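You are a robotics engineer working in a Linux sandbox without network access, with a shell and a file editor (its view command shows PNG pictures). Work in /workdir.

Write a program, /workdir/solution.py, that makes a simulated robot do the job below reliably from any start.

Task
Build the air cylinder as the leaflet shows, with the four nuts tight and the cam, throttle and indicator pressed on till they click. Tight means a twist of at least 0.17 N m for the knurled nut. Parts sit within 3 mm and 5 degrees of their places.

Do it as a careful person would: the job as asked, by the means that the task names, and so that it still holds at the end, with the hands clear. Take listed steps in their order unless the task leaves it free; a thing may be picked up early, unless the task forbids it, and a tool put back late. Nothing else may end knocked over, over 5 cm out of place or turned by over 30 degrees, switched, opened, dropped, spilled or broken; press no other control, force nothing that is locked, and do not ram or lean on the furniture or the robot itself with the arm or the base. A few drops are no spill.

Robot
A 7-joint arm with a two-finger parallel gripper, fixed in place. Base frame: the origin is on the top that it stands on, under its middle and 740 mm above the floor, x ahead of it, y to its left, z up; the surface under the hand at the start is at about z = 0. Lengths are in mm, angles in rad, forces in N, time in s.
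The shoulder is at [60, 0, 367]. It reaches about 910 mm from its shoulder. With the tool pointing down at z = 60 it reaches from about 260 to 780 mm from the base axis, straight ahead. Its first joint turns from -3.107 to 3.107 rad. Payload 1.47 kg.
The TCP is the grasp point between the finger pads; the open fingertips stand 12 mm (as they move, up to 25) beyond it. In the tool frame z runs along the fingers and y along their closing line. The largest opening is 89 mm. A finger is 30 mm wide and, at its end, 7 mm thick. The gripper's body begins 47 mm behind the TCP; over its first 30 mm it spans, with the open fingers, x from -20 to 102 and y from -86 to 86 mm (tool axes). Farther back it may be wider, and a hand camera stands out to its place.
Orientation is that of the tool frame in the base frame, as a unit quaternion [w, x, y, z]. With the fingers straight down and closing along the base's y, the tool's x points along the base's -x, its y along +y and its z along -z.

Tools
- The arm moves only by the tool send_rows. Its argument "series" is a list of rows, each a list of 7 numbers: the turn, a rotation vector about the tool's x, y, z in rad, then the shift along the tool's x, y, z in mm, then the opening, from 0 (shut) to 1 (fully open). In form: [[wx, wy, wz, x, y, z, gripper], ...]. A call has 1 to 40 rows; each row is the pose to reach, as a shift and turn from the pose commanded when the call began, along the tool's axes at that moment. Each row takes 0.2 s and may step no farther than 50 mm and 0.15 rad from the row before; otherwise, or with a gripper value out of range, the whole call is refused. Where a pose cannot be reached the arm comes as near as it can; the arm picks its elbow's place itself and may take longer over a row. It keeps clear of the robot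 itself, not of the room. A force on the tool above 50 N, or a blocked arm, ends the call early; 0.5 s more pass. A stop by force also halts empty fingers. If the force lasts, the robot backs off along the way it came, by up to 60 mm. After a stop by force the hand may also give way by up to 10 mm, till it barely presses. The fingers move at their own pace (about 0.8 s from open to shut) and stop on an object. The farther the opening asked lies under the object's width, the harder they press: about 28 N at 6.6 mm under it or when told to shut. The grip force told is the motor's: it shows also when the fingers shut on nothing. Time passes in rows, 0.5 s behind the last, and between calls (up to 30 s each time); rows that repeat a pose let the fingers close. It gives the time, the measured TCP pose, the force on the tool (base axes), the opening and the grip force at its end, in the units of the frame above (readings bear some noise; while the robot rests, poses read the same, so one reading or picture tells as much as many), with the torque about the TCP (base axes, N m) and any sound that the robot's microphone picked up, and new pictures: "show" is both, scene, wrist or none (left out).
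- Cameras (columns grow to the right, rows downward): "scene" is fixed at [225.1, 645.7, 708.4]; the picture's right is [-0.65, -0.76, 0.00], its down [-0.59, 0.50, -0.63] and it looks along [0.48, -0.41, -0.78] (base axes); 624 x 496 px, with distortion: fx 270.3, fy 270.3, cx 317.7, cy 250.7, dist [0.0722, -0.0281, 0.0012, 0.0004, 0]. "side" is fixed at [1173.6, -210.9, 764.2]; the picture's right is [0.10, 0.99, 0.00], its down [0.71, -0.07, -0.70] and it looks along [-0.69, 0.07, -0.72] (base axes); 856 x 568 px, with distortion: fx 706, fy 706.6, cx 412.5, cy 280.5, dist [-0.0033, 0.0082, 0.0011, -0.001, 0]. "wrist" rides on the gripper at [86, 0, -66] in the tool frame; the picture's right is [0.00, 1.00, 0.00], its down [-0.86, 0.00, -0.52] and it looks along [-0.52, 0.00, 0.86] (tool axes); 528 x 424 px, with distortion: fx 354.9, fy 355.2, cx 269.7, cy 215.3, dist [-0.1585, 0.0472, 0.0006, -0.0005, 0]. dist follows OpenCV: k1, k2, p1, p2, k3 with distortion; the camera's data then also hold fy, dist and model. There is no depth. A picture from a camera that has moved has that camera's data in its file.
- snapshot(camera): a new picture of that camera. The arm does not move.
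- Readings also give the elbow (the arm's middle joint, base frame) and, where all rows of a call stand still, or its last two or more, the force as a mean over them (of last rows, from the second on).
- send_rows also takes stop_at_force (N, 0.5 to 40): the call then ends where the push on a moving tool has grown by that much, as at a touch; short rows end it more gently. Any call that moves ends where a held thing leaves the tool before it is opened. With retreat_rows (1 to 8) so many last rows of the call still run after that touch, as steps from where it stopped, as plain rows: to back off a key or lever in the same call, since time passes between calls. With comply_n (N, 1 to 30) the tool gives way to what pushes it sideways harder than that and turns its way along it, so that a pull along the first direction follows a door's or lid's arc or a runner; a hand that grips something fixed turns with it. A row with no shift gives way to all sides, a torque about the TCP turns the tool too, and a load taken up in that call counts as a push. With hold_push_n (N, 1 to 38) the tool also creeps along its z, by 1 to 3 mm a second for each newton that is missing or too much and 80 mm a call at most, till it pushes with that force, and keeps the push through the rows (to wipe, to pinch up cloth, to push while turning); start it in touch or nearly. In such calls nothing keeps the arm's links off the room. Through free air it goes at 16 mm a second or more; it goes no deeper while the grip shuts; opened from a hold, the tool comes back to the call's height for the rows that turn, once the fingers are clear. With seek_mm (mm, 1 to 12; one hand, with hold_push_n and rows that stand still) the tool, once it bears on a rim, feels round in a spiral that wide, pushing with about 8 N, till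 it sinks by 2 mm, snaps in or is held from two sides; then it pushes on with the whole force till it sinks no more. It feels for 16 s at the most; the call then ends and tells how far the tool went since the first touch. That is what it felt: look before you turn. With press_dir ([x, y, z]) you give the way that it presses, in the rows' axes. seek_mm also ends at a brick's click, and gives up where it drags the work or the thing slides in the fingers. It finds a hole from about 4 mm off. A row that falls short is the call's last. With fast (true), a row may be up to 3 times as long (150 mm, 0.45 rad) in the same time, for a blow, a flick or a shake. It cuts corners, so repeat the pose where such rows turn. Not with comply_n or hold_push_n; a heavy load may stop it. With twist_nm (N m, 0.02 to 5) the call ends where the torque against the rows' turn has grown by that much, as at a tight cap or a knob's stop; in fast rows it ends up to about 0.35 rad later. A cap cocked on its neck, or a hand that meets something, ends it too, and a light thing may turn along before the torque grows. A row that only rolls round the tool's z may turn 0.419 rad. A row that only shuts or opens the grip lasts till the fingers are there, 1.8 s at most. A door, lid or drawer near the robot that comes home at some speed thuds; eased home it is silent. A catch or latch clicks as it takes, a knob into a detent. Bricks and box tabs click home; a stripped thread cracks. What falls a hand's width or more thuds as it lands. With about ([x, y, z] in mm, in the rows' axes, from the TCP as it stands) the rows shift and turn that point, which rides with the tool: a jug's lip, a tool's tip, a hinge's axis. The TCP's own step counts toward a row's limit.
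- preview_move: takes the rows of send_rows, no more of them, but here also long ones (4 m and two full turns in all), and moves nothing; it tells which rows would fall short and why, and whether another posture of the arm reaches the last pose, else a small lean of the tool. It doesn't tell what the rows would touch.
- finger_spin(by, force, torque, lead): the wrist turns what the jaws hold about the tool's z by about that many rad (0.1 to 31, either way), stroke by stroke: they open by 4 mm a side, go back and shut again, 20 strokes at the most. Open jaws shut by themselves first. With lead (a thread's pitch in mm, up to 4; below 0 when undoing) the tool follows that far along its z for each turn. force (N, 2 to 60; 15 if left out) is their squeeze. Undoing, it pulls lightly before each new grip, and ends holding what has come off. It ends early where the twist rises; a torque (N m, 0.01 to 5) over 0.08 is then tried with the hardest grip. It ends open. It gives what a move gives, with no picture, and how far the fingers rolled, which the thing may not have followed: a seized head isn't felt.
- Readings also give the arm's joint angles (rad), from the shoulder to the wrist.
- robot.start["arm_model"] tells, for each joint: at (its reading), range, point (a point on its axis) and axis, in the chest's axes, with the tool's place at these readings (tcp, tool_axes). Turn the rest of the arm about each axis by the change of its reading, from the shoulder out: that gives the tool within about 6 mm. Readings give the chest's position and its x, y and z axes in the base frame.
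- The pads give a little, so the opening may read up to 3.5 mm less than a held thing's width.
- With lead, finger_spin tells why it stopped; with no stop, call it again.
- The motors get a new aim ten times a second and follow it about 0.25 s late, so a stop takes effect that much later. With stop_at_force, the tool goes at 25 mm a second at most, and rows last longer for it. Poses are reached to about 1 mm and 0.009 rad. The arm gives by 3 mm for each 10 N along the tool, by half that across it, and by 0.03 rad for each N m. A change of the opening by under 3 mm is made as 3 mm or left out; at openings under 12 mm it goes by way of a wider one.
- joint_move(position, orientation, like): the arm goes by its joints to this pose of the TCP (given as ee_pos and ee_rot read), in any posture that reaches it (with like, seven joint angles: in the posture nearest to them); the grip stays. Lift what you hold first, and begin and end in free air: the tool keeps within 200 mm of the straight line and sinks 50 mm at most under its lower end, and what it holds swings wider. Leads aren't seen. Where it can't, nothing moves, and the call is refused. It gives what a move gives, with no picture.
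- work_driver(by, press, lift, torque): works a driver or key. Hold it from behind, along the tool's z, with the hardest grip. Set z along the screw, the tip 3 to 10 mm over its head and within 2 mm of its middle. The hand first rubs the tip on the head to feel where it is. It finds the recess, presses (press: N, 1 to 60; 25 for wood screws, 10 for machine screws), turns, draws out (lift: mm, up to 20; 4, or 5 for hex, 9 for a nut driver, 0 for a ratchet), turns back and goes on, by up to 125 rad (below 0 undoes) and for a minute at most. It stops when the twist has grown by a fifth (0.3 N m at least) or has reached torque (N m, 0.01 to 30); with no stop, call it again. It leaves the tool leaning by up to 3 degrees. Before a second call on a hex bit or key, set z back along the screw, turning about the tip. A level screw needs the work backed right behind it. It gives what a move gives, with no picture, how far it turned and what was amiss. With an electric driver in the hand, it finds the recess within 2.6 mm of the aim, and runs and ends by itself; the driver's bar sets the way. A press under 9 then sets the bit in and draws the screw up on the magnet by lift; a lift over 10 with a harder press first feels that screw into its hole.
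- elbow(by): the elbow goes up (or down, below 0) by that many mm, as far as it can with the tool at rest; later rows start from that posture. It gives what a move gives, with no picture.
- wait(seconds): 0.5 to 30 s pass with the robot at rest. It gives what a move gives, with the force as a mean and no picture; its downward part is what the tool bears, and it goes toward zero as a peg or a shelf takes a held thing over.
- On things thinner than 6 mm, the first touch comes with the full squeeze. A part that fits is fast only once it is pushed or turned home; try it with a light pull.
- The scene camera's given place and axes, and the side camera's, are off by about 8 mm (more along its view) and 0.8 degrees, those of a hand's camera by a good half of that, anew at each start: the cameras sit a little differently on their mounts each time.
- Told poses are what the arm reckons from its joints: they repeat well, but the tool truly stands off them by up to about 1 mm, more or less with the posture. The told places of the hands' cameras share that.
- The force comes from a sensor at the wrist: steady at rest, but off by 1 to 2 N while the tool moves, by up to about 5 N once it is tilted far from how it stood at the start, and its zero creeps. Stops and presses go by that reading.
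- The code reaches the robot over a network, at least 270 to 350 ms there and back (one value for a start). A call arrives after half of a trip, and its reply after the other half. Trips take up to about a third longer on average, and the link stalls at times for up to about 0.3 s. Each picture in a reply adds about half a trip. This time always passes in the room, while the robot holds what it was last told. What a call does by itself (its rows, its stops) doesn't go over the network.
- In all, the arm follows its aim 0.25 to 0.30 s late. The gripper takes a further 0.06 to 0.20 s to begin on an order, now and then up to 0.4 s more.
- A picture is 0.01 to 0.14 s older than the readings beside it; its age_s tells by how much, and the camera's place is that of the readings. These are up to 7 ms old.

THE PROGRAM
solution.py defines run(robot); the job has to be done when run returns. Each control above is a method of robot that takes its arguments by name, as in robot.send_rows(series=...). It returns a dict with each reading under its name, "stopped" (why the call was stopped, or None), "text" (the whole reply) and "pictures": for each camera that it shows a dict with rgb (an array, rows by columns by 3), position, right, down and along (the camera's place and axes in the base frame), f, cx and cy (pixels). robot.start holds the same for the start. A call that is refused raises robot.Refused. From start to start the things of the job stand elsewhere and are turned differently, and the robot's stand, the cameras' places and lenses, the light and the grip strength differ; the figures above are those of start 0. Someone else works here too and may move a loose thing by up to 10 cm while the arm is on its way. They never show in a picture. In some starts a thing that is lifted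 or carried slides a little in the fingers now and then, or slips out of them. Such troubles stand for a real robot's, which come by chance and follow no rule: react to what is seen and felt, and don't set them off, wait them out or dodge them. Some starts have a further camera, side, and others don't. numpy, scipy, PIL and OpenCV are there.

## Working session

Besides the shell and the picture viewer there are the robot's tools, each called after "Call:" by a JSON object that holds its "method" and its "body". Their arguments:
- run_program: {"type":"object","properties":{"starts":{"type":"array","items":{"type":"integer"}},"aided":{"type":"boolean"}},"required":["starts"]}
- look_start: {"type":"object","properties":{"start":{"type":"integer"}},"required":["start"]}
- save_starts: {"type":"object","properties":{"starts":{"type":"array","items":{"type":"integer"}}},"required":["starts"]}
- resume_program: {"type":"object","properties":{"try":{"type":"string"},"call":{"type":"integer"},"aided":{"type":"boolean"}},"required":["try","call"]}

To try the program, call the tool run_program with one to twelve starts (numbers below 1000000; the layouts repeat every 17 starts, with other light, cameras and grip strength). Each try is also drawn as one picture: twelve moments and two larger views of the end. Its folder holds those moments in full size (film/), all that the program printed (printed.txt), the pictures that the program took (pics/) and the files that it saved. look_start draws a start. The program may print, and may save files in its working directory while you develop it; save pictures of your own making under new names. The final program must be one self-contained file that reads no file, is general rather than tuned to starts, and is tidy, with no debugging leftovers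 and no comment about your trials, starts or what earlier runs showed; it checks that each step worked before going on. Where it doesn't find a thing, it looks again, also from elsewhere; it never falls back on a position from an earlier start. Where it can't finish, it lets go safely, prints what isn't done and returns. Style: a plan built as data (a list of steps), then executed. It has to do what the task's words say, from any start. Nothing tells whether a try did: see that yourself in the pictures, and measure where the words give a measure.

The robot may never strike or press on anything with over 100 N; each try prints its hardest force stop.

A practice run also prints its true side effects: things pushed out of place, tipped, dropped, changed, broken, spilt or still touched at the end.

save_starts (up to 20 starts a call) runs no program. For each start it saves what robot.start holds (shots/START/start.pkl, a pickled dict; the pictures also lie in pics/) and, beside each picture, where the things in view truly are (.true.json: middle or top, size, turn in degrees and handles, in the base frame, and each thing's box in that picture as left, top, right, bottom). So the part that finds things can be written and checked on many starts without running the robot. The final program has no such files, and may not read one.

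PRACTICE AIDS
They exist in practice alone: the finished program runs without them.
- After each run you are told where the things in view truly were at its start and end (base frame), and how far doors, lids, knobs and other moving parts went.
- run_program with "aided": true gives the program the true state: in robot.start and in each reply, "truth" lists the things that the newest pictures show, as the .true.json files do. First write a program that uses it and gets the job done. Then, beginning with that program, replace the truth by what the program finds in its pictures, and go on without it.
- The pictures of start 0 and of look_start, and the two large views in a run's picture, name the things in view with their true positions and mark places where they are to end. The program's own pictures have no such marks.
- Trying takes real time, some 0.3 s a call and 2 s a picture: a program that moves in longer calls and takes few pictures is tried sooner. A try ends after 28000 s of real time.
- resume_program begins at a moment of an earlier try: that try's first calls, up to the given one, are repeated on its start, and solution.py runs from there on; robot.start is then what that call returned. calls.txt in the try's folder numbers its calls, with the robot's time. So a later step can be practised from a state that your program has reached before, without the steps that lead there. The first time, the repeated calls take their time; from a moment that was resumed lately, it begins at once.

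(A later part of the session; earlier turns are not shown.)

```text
[640 t=1331 rt=1850] probe [ 1.7 -1. ] [-19.76 -62.8   46.91] [-0.21  0.24  0.5 ]
[643 t=1335 rt=1855] probe [3. 0.] [-19.49 -62.1   46.98] [ 0.15 -0.37  0.2 ]
[646 t=1339 rt=1858] probe [2.8 1. ] [-19.41 -61.03  46.71] [-0.15 -0.17  0.8 ]
[649 t=1344 rt=1863] probe [2.3 1.9] [-19.11 -59.54  46.94] [-0.15 -0.17  0.5 ]
[652 t=1348 rt=1867] probe [1.5 2.6] [-21.13 -59.95  46.62] [ 0.11 -0.28  0.7 ]
[655 t=1352 rt=1870] probe [0.5 3. ] [-22.07 -58.46  45.63] [-1.55  0.34  0.7 ]
[658 t=1356 rt=1874] probe [-0.5  3. ] [-22.73 -58.82  44.81] [-0.28 -0.11  0.1 ]
[661 t=1361 rt=1879] probe [-1.5  2.6] [-23.23 -58.85  35.03] [ 0.97  1.59 -0.2 ]
[666 t=1382 rt=1893] touch 0.24136013499786202 [0.2 1.  2. ]
[667 t=1385 rt=1899] pressed -0.8586398650021465 [-0.9  2.   3.4] ['snap']
[670 t=1388 rt=1903] in None
[670 t=1388 rt=1903] DONE throttle [('base', [320.0, -223.0, 63.0], 0, [0.0, 126.0]), ('throttle', [358.0, -188.0, 56.0], 0, [32.0, 80.0])]
[671 t=1390 rt=1906] move indicator [336.15  -0.25  27.19   1.     0.  ] [315.75  -0.53  64.    -1.96   1.57] True
[673 t=1395 rt=1911] seen Fit(x=array([ 0.82,  1.2 , -0.01]), match=0.7122358957926432, count=120)
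[677 t=1404 rt=1918] low [0.57 0.44 0.02] 0.6110744141695792
[677 t=1404 rt=1918] H [-25.94   0.    18.95] [-27.     0.    19.19]
[681 t=1409 rt=1924] held Fit(x=array([-0.  , -0.3 , -0.5 , -0.01]), match=0.34846043848729397, count=91) [0.35, 0.25, 0.1]
[685 t=1426 rt=1941] held Fit(x=array([0.04, 0.03, 1.42, 0.01]), match=0.616042362170273, count=89) [0.62, 0.35, 0.3]
[685 t=1426 rt=1941] base Fit(x=array([0.06, 0.12, 0.  ]), match=0.7411267367276279, count=110)
[687 t=1430 rt=1944] probe [0. 0.] [ 22.07 -62.4   45.25] [-0.18 -0.61  0.1 ]
[690 t=1434 rt=1948] probe [1. 0.] [ 22.25 -62.38  45.57] [-0.32 -0.02  0.3 ]
[693 t=1438 rt=1952] probe [0.5 0.9] [ 22.6  -60.92  46.6 ] [-0.18 -0.08  0.3 ]
[696 t=1442 rt=1956] probe [-0.5  0.9] [ 21.14 -60.94  45.65] [-0.39 -0.38  0.4 ]
[699 t=1447 rt=1961] probe [-1.  0.] [ 21.27 -62.34  35.18] [-0.18 -0.08  0.1 ]
[704 t=1473 rt=1974] touch 0.24136013499786202 [0.4 1.  2.1]
[705 t=1476 rt=1979] pressed -0.8586398650021465 [0.2 0.7 1.4] ['snap']
[708 t=1479 rt=1982] in None
[708 t=1479 rt=1982] DONE indicator [('base', [320.0, -223.0, 63.0], 0, [0.0, 126.0]), ('indicator', [317.0, -171.0, 53.0], 0, [32.0, 73.0])]

start 106: the program ran to its end; ended at 1508 s after 755 calls; force stops 0; side effects: none; picture: runs/018_start106/film.png
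truly, at the start (base frame, mm): cylinder base middle [385.0, -285.0, 63.0], turned -130.0 degrees; cylinder barrel middle [563.0, -327.0, 35.0], turned 155.0 degrees; piston middle [548.0, -638.0, 64.0], turned -68.0 degrees; stop sleeve middle [608.0, -587.0, 10.0], turned 171.0 degrees; return spring middle [209.0, -354.0, 22.0], turned 102.0 degrees; front cap middle [641.0, -493.0, 18.0], turned 2.0 degrees; guide bush middle [297.0, -427.0, 12.0], turned -119.0 degrees; knurled nut middle [292.0, -211.0, 9.0], turned -139.0 degrees; knurled nut middle [395.0, -148.0, 9.0], turned -79.0 degrees; knurled nut middle [479.0, -354.0, 9.0], turned 127.0 degrees; knurled nut middle [200.0, -130.0, 9.0], turned 171.0 degrees; trip cam middle [314.0, -153.0, 12.0], turned 128.0 degrees; air throttle middle [252.0, -65.0, 9.0], turned 83.0 degrees; pressure indicator middle [349.0, -38.0, 8.0], turned 174.0 degrees; leaflet middle [122.0, -542.0, 133.0], turned 142.0 degrees; fitting holder middle [152.0, -202.0, 9.0], turned 135.0 degrees
truly, at the end (base frame, mm): cylinder base middle [383.0, -284.0, 63.0], turned -130.0 degrees; cylinder barrel middle [394.0, -294.0, 65.0], turned 148.0 degrees; piston middle [394.0, -295.0, 99.0], turned -56.0 degrees; stop sleeve middle [395.0, -294.0, 61.0], turned -157.0 degrees; return spring middle [396.0, -295.0, 73.0], turned 120.0 degrees; front cap middle [394.0, -294.0, 112.0], turned -40.0 degrees; guide bush middle [394.0, -294.0, 128.0], turned -100.0 degrees; knurled nut middle [355.0, -297.0, 122.0], turned -109.0 degrees; knurled nut middle [398.0, -334.0, 122.0], turned -117.0 degrees; knurled nut middle [434.0, -291.0, 122.0], turned 93.0 degrees; knurled nut middle [391.0, -255.0, 122.0], turned -171.0 degrees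; trip cam middle [394.0, -295.0, 165.0], turned 120.0 degrees; air throttle middle [362.0, -237.0, 56.0], turned 70.0 degrees; pressure indicator middle [419.0, -143.0, 8.0], turned -109.0 degrees; fitting holder middle [152.0, -202.0, 9.0], turned 135.0 degrees
h=0.34772806456594757, count=132)
[705 t=1409 rt=1876] move indicator [380.35  -0.4   27.19   1.6    0.  ] [373.5   -0.36  27.19   0.     0.  ] False
[707 t=1414 rt=1880] seen Fit(x=array([0.9 , 1.33, 0.04]), match=0.21855564946713654, count=115)
[711 t=1424 rt=1885] TROUBLE the hand met something on its way to the indicator
[712 t=1425 rt=1886] move indicator [380.92  -0.39  27.19   1.64   0.  ] [373.5   -0.36  27.19   0.     0.  ] False
[714 t=1428 rt=1888] seen Fit(x=array([0.41, 0.19, 0.02]), match=0.182892079938922, count=114)
[718 t=1438 rt=1892] TROUBLE the hand met something on its way to the indicator
[719 t=1439 rt=1893] move indicator [381.33  -0.39  27.19   1.65   0.  ] [373.5   -0.36  27.19   0.     0.  ] False
[721 t=1441 rt=1895] seen Fit(x=array([ 0.84, -0.29,  0.04]), match=0.15625669245134322, count=114)
[725 t=1451 rt=1900] TROUBLE the hand met something on its way to the indicator
[726 t=1452 rt=1901] move indicator [382.5   -0.39  27.19   1.7    0.  ] [373.5   -0.36  27.19   0.     0.  ] False
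[728 t=1455 rt=1903] seen Fit(x=array([ 0.59, -0.48, -0.03]), match=0.20637753135279605, count=114)
[732 t=1465 rt=1908] TROUBLE the hand met something on its way to the indicator
[733 t=1466 rt=1909] move indicator [383.    -0.39  27.19   1.66   0.  ] [373.5   -0.36  27.19   0.     0.  ] False
[735 t=1468 rt=1911] seen Fit(x=array([0.48, 0.34, 0.01]), match=0.19142594253807738, count=114)
[739 t=1478 rt=1916] TROUBLE the hand met something on its way to the indicator
[740 t=1479 rt=1917] move indicator [383.4   -0.39  27.19   1.68   0.  ] [373.5   -0.36  27.19   0.     0.  ] False
[742 t=1482 rt=1918] seen Fit(x=array([ 0.69, -0.46, -0.01]), match=0.1759018814354612, count=114)
[746 t=1492 rt=1923] TROUBLE the hand met something on its way to the indicator
[747 t=1493 rt=1924] move indicator [384.18  -0.39  27.19   1.67   0.  ] [373.5   -0.36  27.19   0.     0.  ] False
[749 t=1495 rt=1926] seen Fit(x=array([0.58, 0.1 , 0.01]), match=0.1773015072471217, count=114)
[753 t=1505 rt=1931] TROUBLE the hand met something on its way to the indicator
Traceback (most recent call last):
  File "solution.py", line 1357, in run
    try: JOB.perform(step)
         ~~~~~~~~~~~^^^^^^
  File "solution.py", line 1230, in perform
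    raise Trouble(f"the {step.name} could not be fitted")
<run_path>.Trouble: the indicator could not be fitted
[754 t=1506 rt=1932] FAILED indicator
[754 t=1506 rt=1932] DONE indicator [('base', [383.0, -284.0, 63.0], 0, [0.0, 126.0])]

start 107: the program ran to its end; ended at 1527 s after 774 calls; force stops 0; side effects: none; picture: runs/018_start107/film.png
truly, at the start (base frame, mm): cylinder base middle [428.0, -255.0, 63.0], turned 59.0 degrees; cylinder barrel middle [740.0, -285.0, 35.0], turned 150.0 degrees; piston middle [513.0, -432.0, 64.0], turned -30.0 degrees; stop sleeve middle [443.0, -418.0, 10.0], turned -43.0 degrees; return spring middle [263.0, -315.0, 22.0], turned -167.0 degrees; front cap middle [584.0, -324.0, 18.0], turned 72.0 degrees; guide bush middle [330.0, -173.0, 12.0], turned -53.0 degrees; knurled nut middle [228.0, 8.0, 9.0], turned -65.0 degrees; knurled nut middle [382.0, -99.0, 9.0], turned -127.0 degrees; knurled nut middle [409.0, 2.0, 9.0], turned 124.0 degrees; knurled nut middle [552.0, -124.0, 9.0], turned -78.0 degrees; trip cam middle [519.0, -174.0, 12.0], turned -167.0 degrees; air throttle middle [348.0, -38.0, 9.0], turned -82.0 degrees; pressure indicator middle [162.0, 18.0, 8.0], turned 136.0 degrees; leaflet middle [164.0, -440.0, 133.0], turned 132.0 degrees; fitting holder middle [187.0, -95.0, 9.0], turned 135.0 degrees
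truly, at the end (base frame, mm): cylinder base middle [427.0, -256.0, 63.0], turned 58.0 degrees; cylinder barrel middle [414.0, -248.0, 65.0], turned 134.0 degrees; piston middle [415.0, -248.0, 99.0], turned -19.0 degrees; stop sleeve middle [414.0, -248.0, 61.0], turned -46.0 degrees; return spring middle [415.0, -248.0, 73.0], turned -135.0 degrees; front cap middle [414.0, -248.0, 112.0], turned 58.0 degrees; guide bush middle [414.0, -248.0, 128.0], turned -104.0 degrees; knurled nut middle [423.0, -286.0, 122.0], turned -8.0 degrees; knurled nut middle [376.0, -257.0, 122.0], turned 31.0 degrees; knurled nut middle [405.0, -209.0, 122.0], turned 61.0 degrees; knurled nut middle [453.0, -239.0, 122.0], turned -131.0 degrees; trip cam middle [415.0, -248.0, 165.0], turned -179.0 degrees; air throttle middle [455.0, -299.0, 56.0], turned 36.0 degrees; pressure indicator middle [479.0, -262.0, 53.0], turned -44.0 degrees; leaflet middle [164.0, -440.0, 133.0], turned 132.0 degrees; fitting holder middle [187.0, -95.0, 9.0], turned 135.0 degrees
t(x=array([0.77, 0.68, 0.  ]), match=0.800893985523897, count=85)
[712 t=1392 rt=2058] probe [0. 0.] [-21.97 -61.45  34.87] [-0.3   0.29  0.1 ]
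[716 t=1409 rt=2069] touch 1.0413601349978592 [ 0.  -0.4  1.1]
[717 t=1413 rt=2075] pressed -0.15863986500214367 [ 0.1 -0.7  1.2] ['snap']
[720 t=1416 rt=2079] in None
[720 t=1416 rt=2079] DONE throttle [('base', [427.0, -256.0, 63.0], 0, [0.0, 126.0]), ('throttle', [455.0, -299.0, 56.0], 0, [32.0, 80.0])]
[720 t=1416 rt=2079] move indicator [101.52   0.22  31.42  -0.39  -0.52] [375.41  -0.3   31.42   0.    -0.52] False
[722 t=1420 rt=2083] seen Fit(x=array([ 1.21, -0.3 ,  0.01]), match=0.7485083800095779, count=104)
[726 t=1429 rt=2088] low [-0.86  0.46  0.  ] 0.599106924874442
[726 t=1429 rt=2088] H [33.42  0.    7.42] [33.44 -0.    7.74]
[730 t=1435 rt=2093] held Fit(x=array([0.03, 0.82, 0.05, 0.  ]), match=0.5713743730024858, count=77) [0.57, 0.19, 0.11]
[735 t=1448 rt=2101] move indicator [366.83  -0.3   31.33   0.     0.79] [517.74  -0.56  71.77   0.    -0.79] True
[737 t=1452 rt=2103] seen Fit(x=array([-0.56, -0.19, -0.02]), match=0.7409083983477425, count=136)
[741 t=1460 rt=2107] low [-0.57 -0.22  0.01] 0.6107998217566538
[741 t=1460 rt=2107] H [ 7.95  0.   40.72] [ 8.09 -0.   41.08]
[745 t=1465 rt=2111] held Fit(x=array([0.09, 0.34, 0.76, 0.04]), match=0.6907819475446428, count=105) [0.67, 0.69, 0.68]
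[745 t=1465 rt=2111] TROUBLE there is no clear way
[750 t=1474 rt=2117] move indicator [366.46  -0.3   31.33  -0.02   0.79] [517.74  -0.56  71.77   0.    -0.79] True
[752 t=1476 rt=2119] seen Fit(x=array([ 0.35,  0.16, -0.01]), match=0.743747223588757, count=133)
[756 t=1485 rt=2124] low [-0.35  0.03  0.01] 0.627608154296875
[756 t=1485 rt=2124] H [ 8.1  -0.   40.84] [ 8.09  0.   41.08]
[760 t=1490 rt=2127] held Fit(x=array([-0.07,  0.07, -0.61,  0.02]), match=0.6904411315917969, count=104) [0.69, 0.68, 0.66]
[763 t=1499 rt=2134] held Fit(x=array([-0.03,  0.23, -0.05,  0.02]), match=0.708375123830942, count=104) [0.71, 0.44, 0.18]
[763 t=1499 rt=2134] base Fit(x=array([-0.13,  1.23, -0.01]), match=0.7460375254964594, count=203)
[765 t=1504 rt=2137] probe [0. 0.] [ 21.93 -62.07  36.55] [-0.08 -0.05 -0.1 ]
[769 t=1518 rt=2148] touch 1.0413601349978592 [ 0.3 -0.5  1.4]
[770 t=1522 rt=2155] pressed -0.3586398650021465 [ 0.5 -1.1  1.1] ['snap']
[773 t=1525 rt=2158] in None
[773 t=1525 rt=2158] DONE indicator [('base', [427.0, -256.0, 63.0], 0, [0.0, 126.0]), ('indicator', [479.0, -262.0, 53.0], 0, [32.0, 73.0])]

start 108: the program ran to its end; ended at 1837 s after 948 calls; force stops 0; side effects: none; picture: runs/018_start108/film.png
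truly, at the start (base frame, mm): cylinder base middle [483.0, 248.0, 63.0], turned -6.0 degrees; cylinder barrel middle [736.0, 109.0, 35.0], turned -53.0 degrees; piston middle [641.0, 211.0, 64.0], turned -49.0 degrees; stop sleeve middle [636.0, -38.0, 10.0], turned -152.0 degrees; return spring middle [826.0, 294.0, 22.0], turned -164.0 degrees; front cap middle [798.0, 11.0, 18.0], turned -20.0 degrees; guide bush middle [604.0, 329.0, 12.0], turned -104.0 degrees; knurled nut middle [637.0, 155.0, 9.0], turned 172.0 degrees; knurled nut middle [382.0, 131.0, 9.0], turned 121.0 degrees; knurled nut middle [365.0, 62.0, 9.0], turned 160.0 degrees; knurled nut middle [462.0, 119.0, 9.0], turned -36.0 degrees; trip cam middle [396.0, 8.0, 12.0], turned -116.0 degrees; air throttle middle [220.0, 245.0, 9.0], turned -82.0 degrees; pressure indicator middle [314.0, 275.0, 8.0], turned -82.0 degrees; leaflet middle [419.0, -196.0, 133.0], turned -179.0 degrees; fitting holder middle [250.0, 65.0, 9.0], turned 180.0 degrees
truly, at the end (base frame, mm): cylinder base middle [483.0, 248.0, 63.0], turned -6.0 degrees; cylinder barrel middle [484.0, 263.0, 65.0], turned -69.0 degrees; piston middle [484.0, 263.0, 99.0], turned -75.0 degrees; stop sleeve middle [484.0, 263.0, 61.0], turned -153.0 degrees; return spring middle [485.0, 263.0, 73.0], turned 160.0 degrees; front cap middle [483.0, 262.0, 112.0], turned -6.0 degrees; guide bush middle [484.0, 263.0, 128.0], turned -152.0 degrees; knurled nut middle [515.0, 288.0, 122.0], turned 140.0 degrees; knurled nut middle [509.0, 232.0, 122.0], turned 69.0 degrees; knurled nut middle [453.0, 237.0, 122.0], turned 121.0 degrees; knurled nut middle [459.0, 293.0, 122.0], turned -92.0 degrees; trip cam middle [484.0,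 263.0, 165.0], turned -127.0 degrees; air throttle middle [456.0, 203.0, 56.0], turned -50.0 degrees; pressure indicator middle [500.0, 199.0, 53.0], turned -39.0 degrees; fitting holder middle [250.0, 65.0, 9.0], turned 180.0 degrees; leaflet middle [419.0, -196.0, 133.0], turned -179.0 degrees
9 rt=2162] probe [2.3 1.9] [ 24.1  -60.41  47.15] [-0.03  0.3   0.5 ]
[870 t=1683 rt=2168] probe [1.5 2.6] [ 23.62 -59.3   46.82] [ 0.33 -0.27  0.9 ]
[873 t=1687 rt=2172] probe [0.5 3. ] [ 22.97 -59.13  47.04] [-0.12  0.19  0.9 ]
[876 t=1692 rt=2176] probe [-0.5  3. ] [ 21.57 -58.98  47.12] [-0.02  0.2   0.7 ]
[879 t=1696 rt=2180] probe [-1.5  2.6] [ 20.72 -59.39  47.02] [ 0.31 -0.07  0.4 ]
[882 t=1700 rt=2184] probe [-2.3  1.9] [ 19.65 -59.89  47.31] [-0.22  0.18  0.8 ]
[885 t=1704 rt=2188] probe [-2.8  1. ] [ 19.19 -60.66  47.12] [-0.11  0.09  0.6 ]
[888 t=1709 rt=2192] probe [-3.  0.] [ 18.76 -62.29  47.49] [-0.01  0.1   0.8 ]
[891 t=1713 rt=2196] probe [-2.8 -1. ] [ 19.55 -62.91  46.92] [0.18 0.22 0.3 ]
[894 t=1717 rt=2200] probe [-2.3 -1.9] [ 19.94 -64.42  47.19] [-0.12  0.19  0.5 ]
[897 t=1721 rt=2204] probe [-1.5 -2.6] [ 20.73 -63.8   47.14] [-0.43  0.26  0.9 ]
[900 t=1726 rt=2207] probe [-0.5 -3. ] [ 21.58 -65.2   47.17] [-0.03  0.3   0.5 ]
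[903 t=1730 rt=2212] probe [ 0.5 -3. ] [ 21.88 -65.03  47.14] [-0.2  -0.02  1.  ]
[906 t=1734 rt=2216] probe [ 1.5 -2.6] [ 23.3  -64.47  47.27] [-0.2  -0.02  0.5 ]
[909 t=1738 rt=2221] probe [ 2.3 -1.9] [ 24.59 -64.17  47.19] [-0.14  0.39  0.8 ]
[912 t=1743 rt=2225] probe [ 2.8 -1. ] [ 24.94 -62.7   47.07] [-0.21  0.08  0.8 ]
[914 t=1746 rt=2229] TROUBLE the indicator does not go in
[920 t=1766 rt=2243] move indicator [369.5    0.81  27.19  -2.24   0.  ] [488.12   0.39  64.     1.87   1.57] True
[922 t=1768 rt=2245] seen Fit(x=array([-1.13,  0.12, -0.  ]), match=0.6853772628405863, count=121)
[926 t=1777 rt=2251] low [ 0.58 -0.45  0.  ] 0.6764570816703465
[926 t=1777 rt=2251] H [-26.3   0.   19.1] [-27.     0.    19.19]
[930 t=1782 rt=2256] held Fit(x=array([-0.03,  0.03, -1.08,  0.02]), match=0.5089315655587734, count=87) [0.51, 0.18, 0.11]
[934 t=1800 rt=2273] held Fit(x=array([ 0.04,  0.15, -0.  ,  0.02]), match=0.6825579939217403, count=87) [0.68, 0.29, 0.25]
[934 t=1800 rt=2273] base Fit(x=array([-0.39, -0.07, -0.  ]), match=0.8042588261832968, count=171)
[936 t=1804 rt=2276] probe [0. 0.] [ 22.72 -62.12  44.5 ] [ 0.   0.  -0.2]
[939 t=1809 rt=2281] probe [1. 0.] [ 22.47 -61.98  34.7 ] [ 0.03 -0.3   0.7 ]
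[943 t=1827 rt=2292] touch 0.1413601349978535 [-0.1 -1.  -0.9]
[944 t=1831 rt=2299] pressed -1.0586398650021351 [-0.4 -0.4 -0.1] ['snap']
[947 t=1834 rt=2302] in None
[947 t=1834 rt=2302] DONE indicator [('base', [483.0, 248.0, 63.0], 0, [0.0, 126.0]), ('indicator', [500.0, 199.0, 53.0], 0, [32.0, 73.0])]

start 109: the simulator could not run this start; take another

start 110: the program ran to its end; ended at 2030 s after 1130 calls; force stops 0; side effects: none; picture: runs/018_start110/film.png
truly, at the start (base frame, mm): cylinder base middle [472.0, 34.0, 63.0], turned 176.0 degrees; cylinder barrel middle [777.0, -19.0, 35.0], turned 66.0 degrees; piston middle [645.0, 170.0, 64.0], turned 124.0 degrees; stop sleeve middle [745.0, -107.0, 10.0], turned 0.0 degrees; return spring middle [542.0, -85.0, 22.0], turned -154.0 degrees; front cap middle [842.0, 169.0, 18.0], turned -93.0 degrees; guide bush middle [594.0, 79.0, 12.0], turned 74.0 degrees; knurled nut middle [516.0, 226.0, 9.0], turned 23.0 degrees; knurled nut middle [370.0, 18.0, 9.0], turned -151.0 degrees; knurled nut middle [459.0, 160.0, 9.0], turned 7.0 degrees; knurled nut middle [583.0, 36.0, 9.0], turned 34.0 degrees; trip cam middle [296.0, 182.0, 12.0], turned 138.0 degrees; air throttle middle [240.0, 205.0, 9.0], turned -158.0 degrees; pressure indicator middle [354.0, -72.0, 8.0], turned 137.0 degrees
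truly, at the end (base frame, mm): cylinder base middle [471.0, 34.0, 63.0], turned 175.0 degrees; cylinder barrel middle [470.0, 18.0, 65.0], turned 63.0 degrees; piston middle [470.0, 18.0, 99.0], turned 104.0 degrees; stop sleeve middle [470.0, 18.0, 61.0], turned -8.0 degrees; return spring middle [471.0, 18.0, 73.0], turned -145.0 degrees; front cap middle [470.0, 19.0, 112.0], turned -5.0 degrees; guide bush middle [470.0, 18.0, 128.0], turned 65.0 degrees; knurled nut middle [500.0, 44.0, 122.0], turned -28.0 degrees; knurled nut middle [496.0, -11.0, 122.0], turned 34.0 degrees; knurled nut middle [440.0, -7.0, 122.0], turned -44.0 degrees; knurled nut middle [445.0, 49.0, 122.0], turned -33.0 degrees; trip cam middle [470.0, 18.0, 165.0], turned 98.0 degrees; air throttle middle [240.0, 205.0, 9.0], turned -158.0 degrees; pressure indicator middle [453.0, 82.0, 53.0], turned 104.0 degrees; fitting holder middle [250.0, -35.0, 9.0], turned 180.0 degrees; leaflet middle [334.0, -247.0, 133.0], turned -176.0 degrees
1 rt=2427] probe [-0.5 -3. ] [ 21.9  -64.74  46.35] [ 0.31 -0.08  0.8 ]
[1052 t=1875 rt=2430] probe [ 0.5 -3. ] [ 22.21 -64.79  46.35] [ 0.31 -0.18  1.2 ]
[1055 t=1879 rt=2433] probe [ 1.5 -2.6] [ 24.08 -64.53  46.44] [ 0.11 -0.09  0.9 ]
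[1058 t=1883 rt=2438] probe [ 2.3 -1.9] [ 24.03 -64.22  46.45] [ 0.01 -0.1   0.9 ]
[1061 t=1887 rt=2442] probe [ 2.8 -1. ] [ 24.59 -62.92  46.35] [0.2  0.01 0.6 ]
[1063 t=1890 rt=2444] TROUBLE the indicator does not go in
[1069 t=1910 rt=2459] move indicator [296.13  -0.24  27.19   2.66   0.  ] [397.58   0.26  64.    -1.37   1.57] True
[1071 t=1913 rt=2461] seen Fit(x=array([-0.34, -1.03,  0.02]), match=0.6983952167605566, count=121)
[1075 t=1921 rt=2466] low [-0.11 -0.19  0.  ] 0.5708199205069706
[1075 t=1921 rt=2466] H [-27.12   0.    18.98] [-27.     0.    19.19]
[1079 t=1926 rt=2471] held Fit(x=array([-0.01, -0.42, -0.37, -0.01]), match=0.20457166174183722, count=92) [0.2, 0.22, 0.15]
[1083 t=1944 rt=2485] held Fit(x=array([-0.01, -1.35,  0.66, -0.01]), match=0.2914104252071171, count=91) [0.29, 0.25, 0.23]
[1083 t=1944 rt=2485] base Fit(x=array([ 0.05, -0.01, -0.  ]), match=0.5353712017616529, count=178)
[1085 t=1948 rt=2488] probe [0. 0.] [ 21.78 -61.43  44.79] [-0.22  0.28 -0.1 ]
[1088 t=1952 rt=2492] probe [1. 0.] [ 22.5  -62.86  45.89] [-0.19 -0.11  0.5 ]
[1091 t=1956 rt=2497] probe [0.5 0.9] [ 22.5  -60.4   45.25] [-1.3   0.01  0.3 ]
[1094 t=1960 rt=2501] probe [-0.5  0.9] [ 21.   -60.78  44.17] [-1.15  0.72 -0.6 ]
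[1097 t=1964 rt=2505] probe [-1.  0.] [ 20.67 -61.71  44.77] [0.09 0.11 1.2 ]
[1100 t=1968 rt=2509] probe [-0.5 -0.9] [ 21.94 -63.55  46.06] [ 0.11 -0.19  0.8 ]
[1103 t=1972 rt=2514] probe [ 0.5 -0.9] [ 22.07 -62.96  45.89] [-0.01  0.1   0.8 ]
[1106 t=1976 rt=2518] probe [2. 0.] [ 24.44 -61.99  46.15] [ 0.33 -0.38  1.2 ]
[1109 t=1980 rt=2522] probe [1.7 1. ] [ 23.43 -60.83  46.05] [ 0.01 -0.2   0.6 ]
[1112 t=1984 rt=2526] probe [1.  1.7] [ 21.82 -60.65  44.65] [-1.1  -0.08  0.3 ]
[1115 t=1988 rt=2530] probe [0. 2.] [ 22.93 -59.17  45.96] [0.1  0.01 0.7 ]
[1118 t=1993 rt=2534] probe [-1.   1.7] [ 20.8  -60.3   34.72] [-0.09 -0.21  0.6 ]
[1123 t=2016 rt=2549] touch 0.44136013499786486 [0.7 0.1 0.9]
[1124 t=2019 rt=2556] pressed 0.24136013499786202 [1.2 0.2 1.9] []
[1126 t=2024 rt=2564] pressed -0.758639865002138 [ 1.  -0.5  1.5] ['snap']
[1129 t=2028 rt=2567] in None
[1129 t=2028 rt=2567] DONE indicator [('base', [471.0, 34.0, 63.0], 0, [0.0, 126.0]), ('indicator', [453.0, 82.0, 53.0], 0, [32.0, 73.0])]

start 111: the program ran to its end; ended at 1421 s after 708 calls; force stops 0; side effects: none; picture: runs/018_start111/film.png
truly, at the start (base frame, mm): cylinder base middle [536.0, -134.0, 63.0], turned 111.0 degrees; cylinder barrel middle [799.0, -368.0, 35.0], turned -81.0 degrees; piston middle [507.0, -382.0, 64.0], turned -151.0 degrees; stop sleeve middle [685.0, -214.0, 10.0], turned -27.0 degrees; return spring middle [571.0, -272.0, 22.0], turned -28.0 degrees; front cap middle [790.0, -241.0, 18.0], turned -42.0 degrees; guide bush middle [613.0, -328.0, 12.0], turned -43.0 degrees; knurled nut middle [407.0, 5.0, 9.0], turned 154.0 degrees; knurled nut middle [460.0, -17.0, 9.0], turned -77.0 degrees; knurled nut middle [365.0, 97.0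, 9.0], turned -133.0 degrees; knurled nut middle [343.0, 166.0, 9.0], turned -113.0 degrees; trip cam middle [531.0, 41.0, 12.0], turned -118.0 degrees; air throttle middle [370.0, -168.0, 9.0], turned -133.0 degrees; pressure indicator middle [467.0, -313.0, 8.0], turned 134.0 degrees; fitting holder middle [293.0, -60.0, 9.0], turned 135.0 degrees
truly, at the end (base frame, mm): cylinder base middle [535.0, -134.0, 63.0], turned 110.0 degrees; cylinder barrel middle [521.0, -140.0, 65.0], turned 90.0 degrees; piston middle [521.0, -139.0, 99.0], turned -91.0 degrees; stop sleeve middle [521.0, -139.0, 61.0], turned 26.0 degrees; return spring middle [523.0, -139.0, 73.0], turned 20.0 degrees; front cap middle [521.0, -140.0, 112.0], turned 20.0 degrees; guide bush middle [521.0, -140.0, 128.0], turned 12.0 degrees; knurled nut middle [538.0, -104.0, 122.0], turned 155.0 degrees; knurled nut middle [504.0, -175.0, 122.0], turned -93.0 degrees; knurled nut middle [485.0, -123.0, 122.0], turned -154.0 degrees; knurled nut middle [557.0, -156.0, 122.0], turned -143.0 degrees; trip cam middle [521.0, -139.0, 165.0], turned -105.0 degrees; air throttle middle [587.0, -139.0, 56.0], turned 42.0 degrees; pressure indicator middle [572.0, -97.0, 53.0], turned 18.0 degrees; fitting holder middle [293.0, -60.0, 9.0], turned 135.0 degrees
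1292 rt=1762] held Fit(x=array([-0.01,  0.04,  0.67, -0.04]), match=0.597630500793457, count=104) [0.6, 0.41, 0.29]
[624 t=1292 rt=1762] base Fit(x=array([-0.25,  0.35,  0.  ]), match=0.7385653686523438, count=200)
[626 t=1295 rt=1765] probe [0. 0.] [ 21.99 -62.57  47.35] [0.03 0.09 0.3 ]
[629 t=1299 rt=1768] probe [1. 0.] [ 22.56 -62.12  46.81] [ 0.47 -0.17  0.7 ]
[632 t=1303 rt=1771] probe [0.5 0.9] [ 22.89 -60.32  45.81] [-0.33  0.55  0.7 ]
[635 t=1307 rt=1775] probe [-0.5  0.9] [ 21.48 -61.25  46.65] [0.04 0.41 0.3 ]
[638 t=1311 rt=1779] probe [-1.  0.] [ 20.77 -62.9   46.95] [-0.28  0.1   0.6 ]
[641 t=1315 rt=1783] probe [-0.5 -0.9] [ 21.77 -62.2   47.25] [-0.2  -0.25  0.6 ]
[644 t=1319 rt=1786] probe [ 0.5 -0.9] [ 22.12 -63.28  47.05] [-0.28  0.1   0.5 ]
[647 t=1323 rt=1790] probe [2. 0.] [ 24.27 -62.04  47.05] [0.26 0.12 0.6 ]
[650 t=1327 rt=1794] probe [1.7 1. ] [ 23.31 -60.54  46.15] [0.06 1.04 0.6 ]
[653 t=1332 rt=1797] probe [1.  1.7] [ 22.94 -60.47  45.81] [ 0.02  0.63 -0.3 ]
[656 t=1336 rt=1801] probe [0. 2.] [ 21.85 -59.97  45.21] [-0.02  0.54  0.  ]
[659 t=1340 rt=1804] probe [-1.   1.7] [ 21.05 -60.42  46.11] [0.17 0.47 0.6 ]
[662 t=1344 rt=1807] probe [-1.7  1. ] [ 20.34 -61.59  46.91] [-0.25  0.2   0.3 ]
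[665 t=1348 rt=1811] probe [-2.  0.] [ 20.4  -61.72  47.11] [0.17 0.47 0.7 ]
[668 t=1352 rt=1815] probe [-1.7 -1. ] [ 19.88 -63.45  47.1 ] [-0.19  0.07  0.7 ]
[671 t=1356 rt=1818] probe [-1.  -1.7] [ 20.55 -63.43  47.01] [-0.09  0.03  0.2 ]
[674 t=1360 rt=1822] probe [-0. -2.] [ 22.17 -63.85  47.01] [0.04 0.41 0.8 ]
[677 t=1364 rt=1826] probe [ 1.  -1.7] [ 23.22 -63.9   47.2 ] [0.03 0.09 0.4 ]
[680 t=1368 rt=1829] probe [ 1.7 -1. ] [ 23.13 -63.08  46.91] [-0.07 -0.19  0.7 ]
[683 t=1372 rt=1834] probe [3. 0.] [ 24.96 -61.46  47.11] [-0.15  0.16 -0.1 ]
[686 t=1376 rt=1839] probe [2.8 1. ] [ 24.67 -61.67  46.91] [0.  0.  0.3]
[689 t=1380 rt=1843] probe [2.3 1.9] [ 24.63 -60.11  46.92] [ 0.06 -0.13  0.3 ]
[692 t=1385 rt=1847] probe [1.5 2.6] [ 22.49 -59.51  45.22] [-0.42 -0.27  0.5 ]
[695 t=1389 rt=1853] probe [0.5 3. ] [ 22.5  -58.88  41.52] [-0.52 -0.56  0.1 ]
[698 t=1394 rt=1861] probe [-0.5  3. ] [ 22.24 -59.17  35.19] [ 0.27 -0.42  0.  ]
[703 t=1411 rt=1873] touch 0.04136013499787339 [0.4 0.1 0.6]
[704 t=1415 rt=1880] pressed -1.058639865002121 [-0.5 -0.2  1.5] ['snap']
[707 t=1418 rt=1883] in None
[707 t=1418 rt=1883] DONE indicator [('base', [535.0, -134.0, 63.0], 0, [0.0, 126.0]), ('indicator', [572.0, -97.0, 53.0], 0, [32.0, 73.0])]

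start 112: the program ran to its end; ended at 1560 s after 811 calls; force stops 0; side effects: none; picture: runs/018_start112/film.png
truly, at the start (base frame, mm): cylinder base middle [332.0, -304.0, 63.0], turned -82.0 degrees; cylinder barrel middle [624.0, -478.0, 35.0], turned 108.0 degrees; piston middle [477.0, -439.0, 64.0], turned 14.0 degrees; stop sleeve middle [505.0, -495.0, 10.0], turned 58.0 degrees; return spring middle [588.0, -277.0, 22.0], turned -48.0 degrees; front cap middle [718.0, -406.0, 18.0], turned -110.0 degrees; guide bush middle [623.0, -571.0, 12.0], turned -14.0 degrees; knurled nut middle [274.0, -160.0, 9.0], turned -128.0 degrees; knurled nut middle [294.0, -99.0, 9.0], turned 118.0 degrees; knurled nut middle [351.0, -2.0, 9.0], turned -102.0 degrees; knurled nut middle [248.0, 11.0, 9.0], turned 84.0 degrees; trip cam middle [370.0, -144.0, 12.0], turned -158.0 degrees; air throttle middle [456.0, -240.0, 9.0], turned 144.0 degrees; pressure indicator middle [168.0, -234.0, 8.0], turned 81.0 degrees; leaflet middle [148.0, -464.0, 133.0], turned 135.0 degrees; fitting holder middle [187.0, -166.0, 9.0], turned 135.0 degrees
truly, at the end (base frame, mm): cylinder base middle [332.0, -303.0, 63.0], turned -82.0 degrees; cylinder barrel middle [346.0, -301.0, 65.0], turned 35.0 degrees; piston middle [347.0, -301.0, 99.0], turned -22.0 degrees; stop sleeve middle [347.0, -302.0, 61.0], turned 33.0 degrees; return spring middle [346.0, -302.0, 73.0], turned -95.0 degrees; front cap middle [347.0, -300.0, 112.0], turned -82.0 degrees; guide bush middle [347.0, -301.0, 128.0], turned -46.0 degrees; knurled nut middle [370.0, -270.0, 122.0], turned 148.0 degrees; knurled nut middle [323.0, -333.0, 122.0], turned 32.0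 degrees; knurled nut middle [378.0, -325.0, 122.0], turned 147.0 degrees; knurled nut middle [315.0, -277.0, 122.0], turned -121.0 degrees; trip cam middle [347.0, -301.0, 165.0], turned 145.0 degrees; air throttle middle [463.0, -242.0, 8.0], turned 31.0 degrees; pressure indicator middle [402.0, -184.0, 8.0], turned -117.0 degrees; fitting holder middle [187.0, -166.0, 9.0], turned 135.0 degrees; leaflet middle [148.0, -464.0, 133.0], turned 135.0 degrees
017, count=115)
[774 t=1492 rt=1812] TROUBLE the hand met something on its way to the indicator
[775 t=1494 rt=1813] move indicator [381.57  -0.5   27.19   1.64   0.  ] [373.5   -0.48  27.19   0.     0.  ] False
[777 t=1496 rt=1815] MOVED {'name': 'pressure indicator', 'centre': [398.0, -182.0, 8.0], 'size': [16.0, 16.0, 41.0], 'yaw': -117.0, 'tilt': 90, 'foot_top_z': [-3.0, 19.0]}
[777 t=1496 rt=1815] seen Fit(x=array([-2.22,  0.77,  0.03]), match=0.1414968256364789, count=114)
[781 t=1505 rt=1819] TROUBLE the hand met something on its way to the indicator
[782 t=1506 rt=1820] move indicator [382.03  -0.51  27.19   1.64   0.  ] [373.5   -0.48  27.19   0.     0.  ] False
[784 t=1509 rt=1822] MOVED {'name': 'pressure indicator', 'centre': [401.0, -183.0, 8.0], 'size': [16.0, 16.0, 41.0], 'yaw': -117.0, 'tilt': 90, 'foot_top_z': [-3.0, 19.0]}
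[784 t=1509 rt=1822] seen Fit(x=array([-0.92,  1.47, -0.08]), match=0.14033657207823635, count=114)
[788 t=1518 rt=1827] TROUBLE the hand met something on its way to the indicator
[789 t=1520 rt=1828] move indicator [385.22  -0.51  27.19   1.52   0.  ] [373.5   -0.48  27.19   0.     0.  ] False
[791 t=1522 rt=1830] seen Fit(x=array([0.39, 1.78, 0.08]), match=0.1913072337274966, count=115)
[795 t=1531 rt=1834] TROUBLE the hand met something on its way to the indicator
[796 t=1533 rt=1835] move indicator [385.25  -0.5   27.19   1.6    0.  ] [373.5   -0.48  27.19   0.     0.  ] False
[798 t=1535 rt=1837] seen Fit(x=array([-0.09, -0.23,  0.06]), match=0.16484524270762568, count=115)
[802 t=1544 rt=1841] TROUBLE the hand met something on its way to the indicator
[803 t=1546 rt=1842] move indicator [385.65  -0.5   27.19   1.66   0.  ] [373.5   -0.48  27.19   0.     0.  ] False
[805 t=1548 rt=1844] MOVED {'name': 'pressure indicator', 'centre': [402.0, -184.0, 8.0], 'size': [16.0, 16.0, 41.0], 'yaw': -117.0, 'tilt': 90, 'foot_top_z': [-3.0, 19.0]}
[805 t=1548 rt=1844] seen Fit(x=array([-2.15,  0.55, -0.  ]), match=0.14104066815292626, count=114)
[809 t=1558 rt=1848] TROUBLE the hand met something on its way to the indicator
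Traceback (most recent call last):
  File "solution.py", line 1357, in run
    try: JOB.perform(step)
         ~~~~~~~~~~~^^^^^^
  File "solution.py", line 1230, in perform
    raise Trouble(f"the {step.name} could not be fitted")
<run_path>.Trouble: the indicator could not be fitted
[810 t=1559 rt=1849] FAILED indicator
[810 t=1559 rt=1849] DONE indicator [('base', [332.0, -303.0, 63.0], 0, [0.0, 126.0])]

start 113: the program ran to its end; ended at 1657 s after 860 calls; force stops 0; side effects: none; picture: runs/018_start113/film.png
truly, at the start (base frame, mm): cylinder base middle [612.0, 263.0, 63.0], turned 15.0 degrees; cylinder barrel middle [430.0, 352.0, 35.0], turned -56.0 degrees; piston middle [799.0, 51.0, 64.0], turned 176.0 degrees; stop sleeve middle [734.0, 400.0, 10.0], turned -141.0 degrees; return spring middle [667.0, 47.0, 22.0], turned 100.0 degrees; front cap middle [797.0, 294.0, 18.0], turned 15.0 degrees; guide bush middle [503.0, 114.0, 12.0], turned -27.0 degrees; knurled nut middle [434.0, 418.0, 9.0], turned -166.0 degrees; knurled nut middle [448.0, 231.0, 9.0], turned 38.0 degrees; knurled nut middle [191.0, 367.0, 9.0], turned 89.0 degrees; knurled nut middle [171.0, 187.0, 9.0], turned 134.0 degrees; trip cam middle [137.0, 251.0, 12.0], turned -47.0 degrees; air throttle middle [396.0, 228.0, 9.0], turned -85.0 degrees; pressure indicator middle [300.0, 392.0, 8.0], turned -73.0 degrees; fitting holder middle [250.0, 165.0, 9.0], turned 180.0 degrees; leaflet middle [377.0, -84.0, 133.0], turned 179.0 degrees
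truly, at the end (base frame, mm): cylinder base middle [612.0, 263.0, 63.0], turned 15.0 degrees; cylinder barrel middle [608.0, 278.0, 65.0], turned -85.0 degrees; piston middle [608.0, 278.0, 99.0], turned 179.0 degrees; stop sleeve middle [607.0, 278.0, 61.0], turned 165.0 degrees; return spring middle [609.0, 278.0, 73.0], turned 113.0 degrees; front cap middle [607.0, 278.0, 112.0], turned 15.0 degrees; guide bush middle [608.0, 278.0, 128.0], turned -22.0 degrees; knurled nut middle [642.0, 258.0, 122.0], turned 146.0 degrees; knurled nut middle [574.0, 298.0, 122.0], turned -11.0 degrees; knurled nut middle [628.0, 312.0, 122.0], turned 9.0 degrees; knurled nut middle [106.0, 191.0, 9.0], turned 130.0 degrees; trip cam middle [608.0, 278.0, 165.0], turned -105.0 degrees; air throttle middle [603.0, 212.0, 56.0], turned -72.0 degrees; pressure indicator middle [645.0, 224.0, 53.0], turned -44.0 degrees; leaflet middle [377.0, -84.0, 133.0], turned 179.0 degrees
t=1501 rt=1817] probe [2.8 1. ] [ 24.51 -61.35  45.98] [-0.82  0.01  0.  ]
[781 t=1505 rt=1821] probe [2.3 1.9] [ 25.33 -60.18  46.69] [0.03 0.1  0.2 ]
[784 t=1509 rt=1824] probe [1.5 2.6] [ 23.04 -59.62  45.93] [-0.08 -0.7   0.5 ]
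[787 t=1513 rt=1829] probe [0.5 3. ] [ 23.54 -58.52  46.76] [-0.02  0.32  0.4 ]
[790 t=1517 rt=1833] probe [-0.5  3. ] [ 20.97 -59.1   46.7 ] [ 0.24 -0.27  1.  ]
[793 t=1521 rt=1836] probe [-1.5  2.6] [ 20.81 -58.78  46.88] [-0.1   0.03  0.4 ]
[796 t=1525 rt=1841] probe [-2.3  1.9] [ 19.94 -60.06  46.76] [-0.02  0.32  0.  ]
[799 t=1530 rt=1845] probe [-2.8  1. ] [ 19.13 -61.45  46.72] [ 0.07 -0.53  0.7 ]
[802 t=1534 rt=1849] probe [-3.  0.] [ 19.47 -61.27  46.78] [ 0.07 -0.12  0.7 ]
[805 t=1538 rt=1852] probe [-2.8 -1. ] [ 19.31 -63.16  46.86] [-0.46  0.22  0.4 ]
[808 t=1542 rt=1856] probe [-2.3 -1.9] [ 19.8  -64.11  46.84] [ 0.24 -0.27  0.9 ]
[811 t=1546 rt=1860] probe [-1.5 -2.6] [ 20.74 -64.46  46.77] [ 0.1  -0.03  0.4 ]
[814 t=1550 rt=1864] probe [-0.5 -3. ] [ 21.2  -65.47  46.8 ] [-0.19  0.05  0.9 ]
[817 t=1554 rt=1868] probe [ 0.5 -3. ] [ 22.3  -65.03  46.64] [0.03 0.1  0.8 ]
[820 t=1558 rt=1872] probe [ 1.5 -2.6] [ 23.87 -64.24  46.53] [0.15 0.17 0.4 ]
[823 t=1562 rt=1876] probe [ 2.3 -1.9] [ 24.32 -64.1   46.57] [ 0.07 -0.12  0.5 ]
[826 t=1566 rt=1880] probe [ 2.8 -1. ] [ 24.06 -62.35  46.28] [-0.22 -0.05  0.5 ]
[828 t=1568 rt=1884] TROUBLE the indicator does not go in
[834 t=1587 rt=1896] move indicator [448.01   1.    31.33   0.88   0.79] [623.88   0.33  71.77  -1.64  -0.79] True
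[836 t=1589 rt=1898] seen Fit(x=array([-0.1 , -0.43, -0.02]), match=0.5250982240188954, count=129)
[840 t=1598 rt=1906] low [-0.31 -0.2  -0.03] 0.3470871789114816
[840 t=1598 rt=1906] H [ 8.09  0.   40.85] [ 8.09 -0.   41.08]
[844 t=1603 rt=1910] held Fit(x=array([ 0.07, -0.33, -0.94,  0.03]), match=0.5713752249012822, count=92) [0.57, 0.54, 0.56]
[848 t=1620 rt=1930] held Fit(x=array([-0.02,  0.31,  0.28, -0.01]), match=0.5628264357404011, count=82) [0.56, 0.34, 0.23]
[848 t=1620 rt=1930] base Fit(x=array([-0.11,  1.09,  0.  ]), match=0.658269910956148, count=199)
[850 t=1625 rt=1936] probe [0. 0.] [ 21.52 -62.66  34.85] [ 0.31 -0.39  0.1 ]
[855 t=1647 rt=1949] touch 0.04136013499785918 [-0.5 -0.2  0.4]
[856 t=1651 rt=1956] pressed -1.258639865002138 [-0.6 -0.6  1.1] ['snap']
[859 t=1654 rt=1959] in None
[859 t=1654 rt=1959] DONE indicator [('base', [612.0, 263.0, 63.0], 0, [0.0, 126.0]), ('indicator', [645.0, 224.0, 53.0], 0, [32.0, 73.0])]

start 114: the program ran to its end; ended at 1390 s after 679 calls; force stops 0; side effects: none; picture: runs/018_start114/film.png
truly, at the start (base frame, mm): cylinder base middle [405.0, -158.0, 63.0], turned -108.0 degrees; cylinder barrel middle [596.0, -143.0, 35.0], turned -56.0 degrees; piston middle [716.0, -440.0, 64.0], turned 129.0 degrees; stop sleeve middle [497.0, -337.0, 10.0], turned -116.0 degrees; return spring middle [814.0, -355.0, 22.0], turned -56.0 degrees; front cap middle [632.0, -338.0, 18.0], turned 168.0 degrees; guide bush middle [458.0, 65.0, 12.0], turned 28.0 degrees; knurled nut middle [573.0, -218.0, 9.0], turned 27.0 degrees; knurled nut middle [386.0, 9.0, 9.0], turned 157.0 degrees; knurled nut middle [272.0, 207.0, 9.0], turned -147.0 degrees; knurled nut middle [544.0, 25.0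, 9.0], turned -114.0 degrees; trip cam middle [296.0, 50.0, 12.0], turned 33.0 degrees; air throttle middle [507.0, -18.0, 9.0], turned -88.0 degrees; pressure indicator middle [412.0, 111.0, 8.0], turned 39.0 degrees; leaflet middle [339.0, -411.0, 133.0], turned 141.0 degrees; fitting holder middle [293.0, -60.0, 9.0], turned 135.0 degrees
truly, at the end (base frame, mm): cylinder base middle [405.0, -158.0, 63.0], turned -108.0 degrees; cylinder barrel middle [419.0, -163.0, 65.0], turned -60.0 degrees; piston middle [419.0, -163.0, 99.0], turned 128.0 degrees; stop sleeve middle [419.0, -163.0, 61.0], turned -87.0 degrees; return spring middle [420.0, -162.0, 73.0], turned -51.0 degrees; front cap middle [418.0, -162.0, 112.0], turned 162.0 degrees; guide bush middle [419.0, -163.0, 128.0], turned 0.0 degrees; knurled nut middle [454.0, -145.0, 122.0], turned -6.0 degrees; knurled nut middle [384.0, -181.0, 122.0], turned 116.0 degrees; knurled nut middle [401.0, -128.0, 122.0], turned 126.0 degrees; knurled nut middle [437.0, -198.0, 122.0], turned -158.0 degrees; trip cam middle [419.0, -163.0, 165.0], turned 3.0 degrees; air throttle middle [507.0, -14.0, 8.0], turned -176.0 degrees; pressure indicator middle [353.0, -164.0, 54.0], turned 172.0 degrees; fitting holder middle [293.0, -60.0, 9.0], turned 135.0 degrees; leaflet middle [339.0, -411.0, 133.0], turned 141.0 degrees
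=119)
[650 t=1335 rt=1837] TROUBLE the hand met something on its way to the throttle
Traceback (most recent call last):
  File "solution.py", line 1357, in run
    try: JOB.perform(step)
         ~~~~~~~~~~~^^^^^^
  File "solution.py", line 1230, in perform
    raise Trouble(f"the {step.name} could not be fitted")
<run_path>.Trouble: the throttle could not be fitted
[651 t=1336 rt=1837] FAILED throttle
[651 t=1336 rt=1837] DONE throttle [('base', [405.0, -158.0, 63.0], 0, [0.0, 126.0])]
[651 t=1336 rt=1838] move indicator [389.97   0.33  26.05  -2.79   1.18] [319.7   -0.54  79.95  -2.67  -0.39] True
[653 t=1344 rt=1843] seen Fit(x=array([ 0.31,  1.16, -0.  ]), match=0.6907492536839431, count=123)
[657 t=1353 rt=1847] low [-0.16 -0.91 -0.01] 0.6150433248724819
[657 t=1353 rt=1847] H [-0.54  0.   46.85] [-0.24  0.   46.59]
[661 t=1358 rt=1851] held Fit(x=array([-0.01,  0.06,  0.72, -0.  ]), match=0.5706515842013888, count=99) [0.57, 0.57, 0.33]
[664 t=1368 rt=1859] held Fit(x=array([ 0.  ,  0.07, -0.24, -0.02]), match=0.6061673405194523, count=99) [0.61, 0.23, 0.2]
[664 t=1368 rt=1859] base Fit(x=array([ 0.99, -0.92,  0.  ]), match=0.8473719749130121, count=238)
[666 t=1371 rt=1862] probe [0. 0.] [ 21.95 -61.66  44.84] [ 0.09  0.03 -0.1 ]
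[669 t=1375 rt=1865] probe [1. 0.] [ 23.05 -62.33  45.34] [-0.   -0.32  0.5 ]
[672 t=1379 rt=1869] probe [0.5 0.9] [ 22.27 -61.47  44.36] [-0.19 -0.38  0.8 ]
[675 t=1384 rt=1874] probe [-0.5  0.9] [ 21.53 -60.94  34.94] [-0.22 -0.28  0.1 ]
[677 t=1387 rt=1876] TROUBLE there is no clear way
Traceback (most recent call last):
  File "solution.py", line 1357, in run
    try: JOB.perform(step)
         ~~~~~~~~~~~^^^^^^
  File "solution.py", line 1225, in perform
    if self.tighten(step) if step.fastening == "tighten" else self.mount(step):
                                                              ~~~~~~~~~~^^^^^^
  File "solution.py", line 1187, in mount
    part = self.nearest(step.name)
  File "solution.py", line 1349, in nearest
    def nearest(self,name): return min((t for t in self.table.loose if t.name==name),key=lambda t:apart(t.middle,self.table.base[:3,3]))
                                   ~~~^^^^^^^^^^^^^^^^^^^^^^^^^^^^^^^^^^^^^^^^^^^^^^^^^^^^^^^^^^^^^^^^^^^^^^^^^^^^^^^^^^^^^^^^^^^^^^^^^^
ValueError: min() iterable argument is empty
[678 t=1388 rt=1877] FAILED indicator
[678 t=1388 rt=1877] DONE indicator [('base', [405.0, -158.0, 63.0], 0, [0.0, 126.0]), ('indicator', [352.0, -163.0, 76.0], 0, [55.0, 96.0])]
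```

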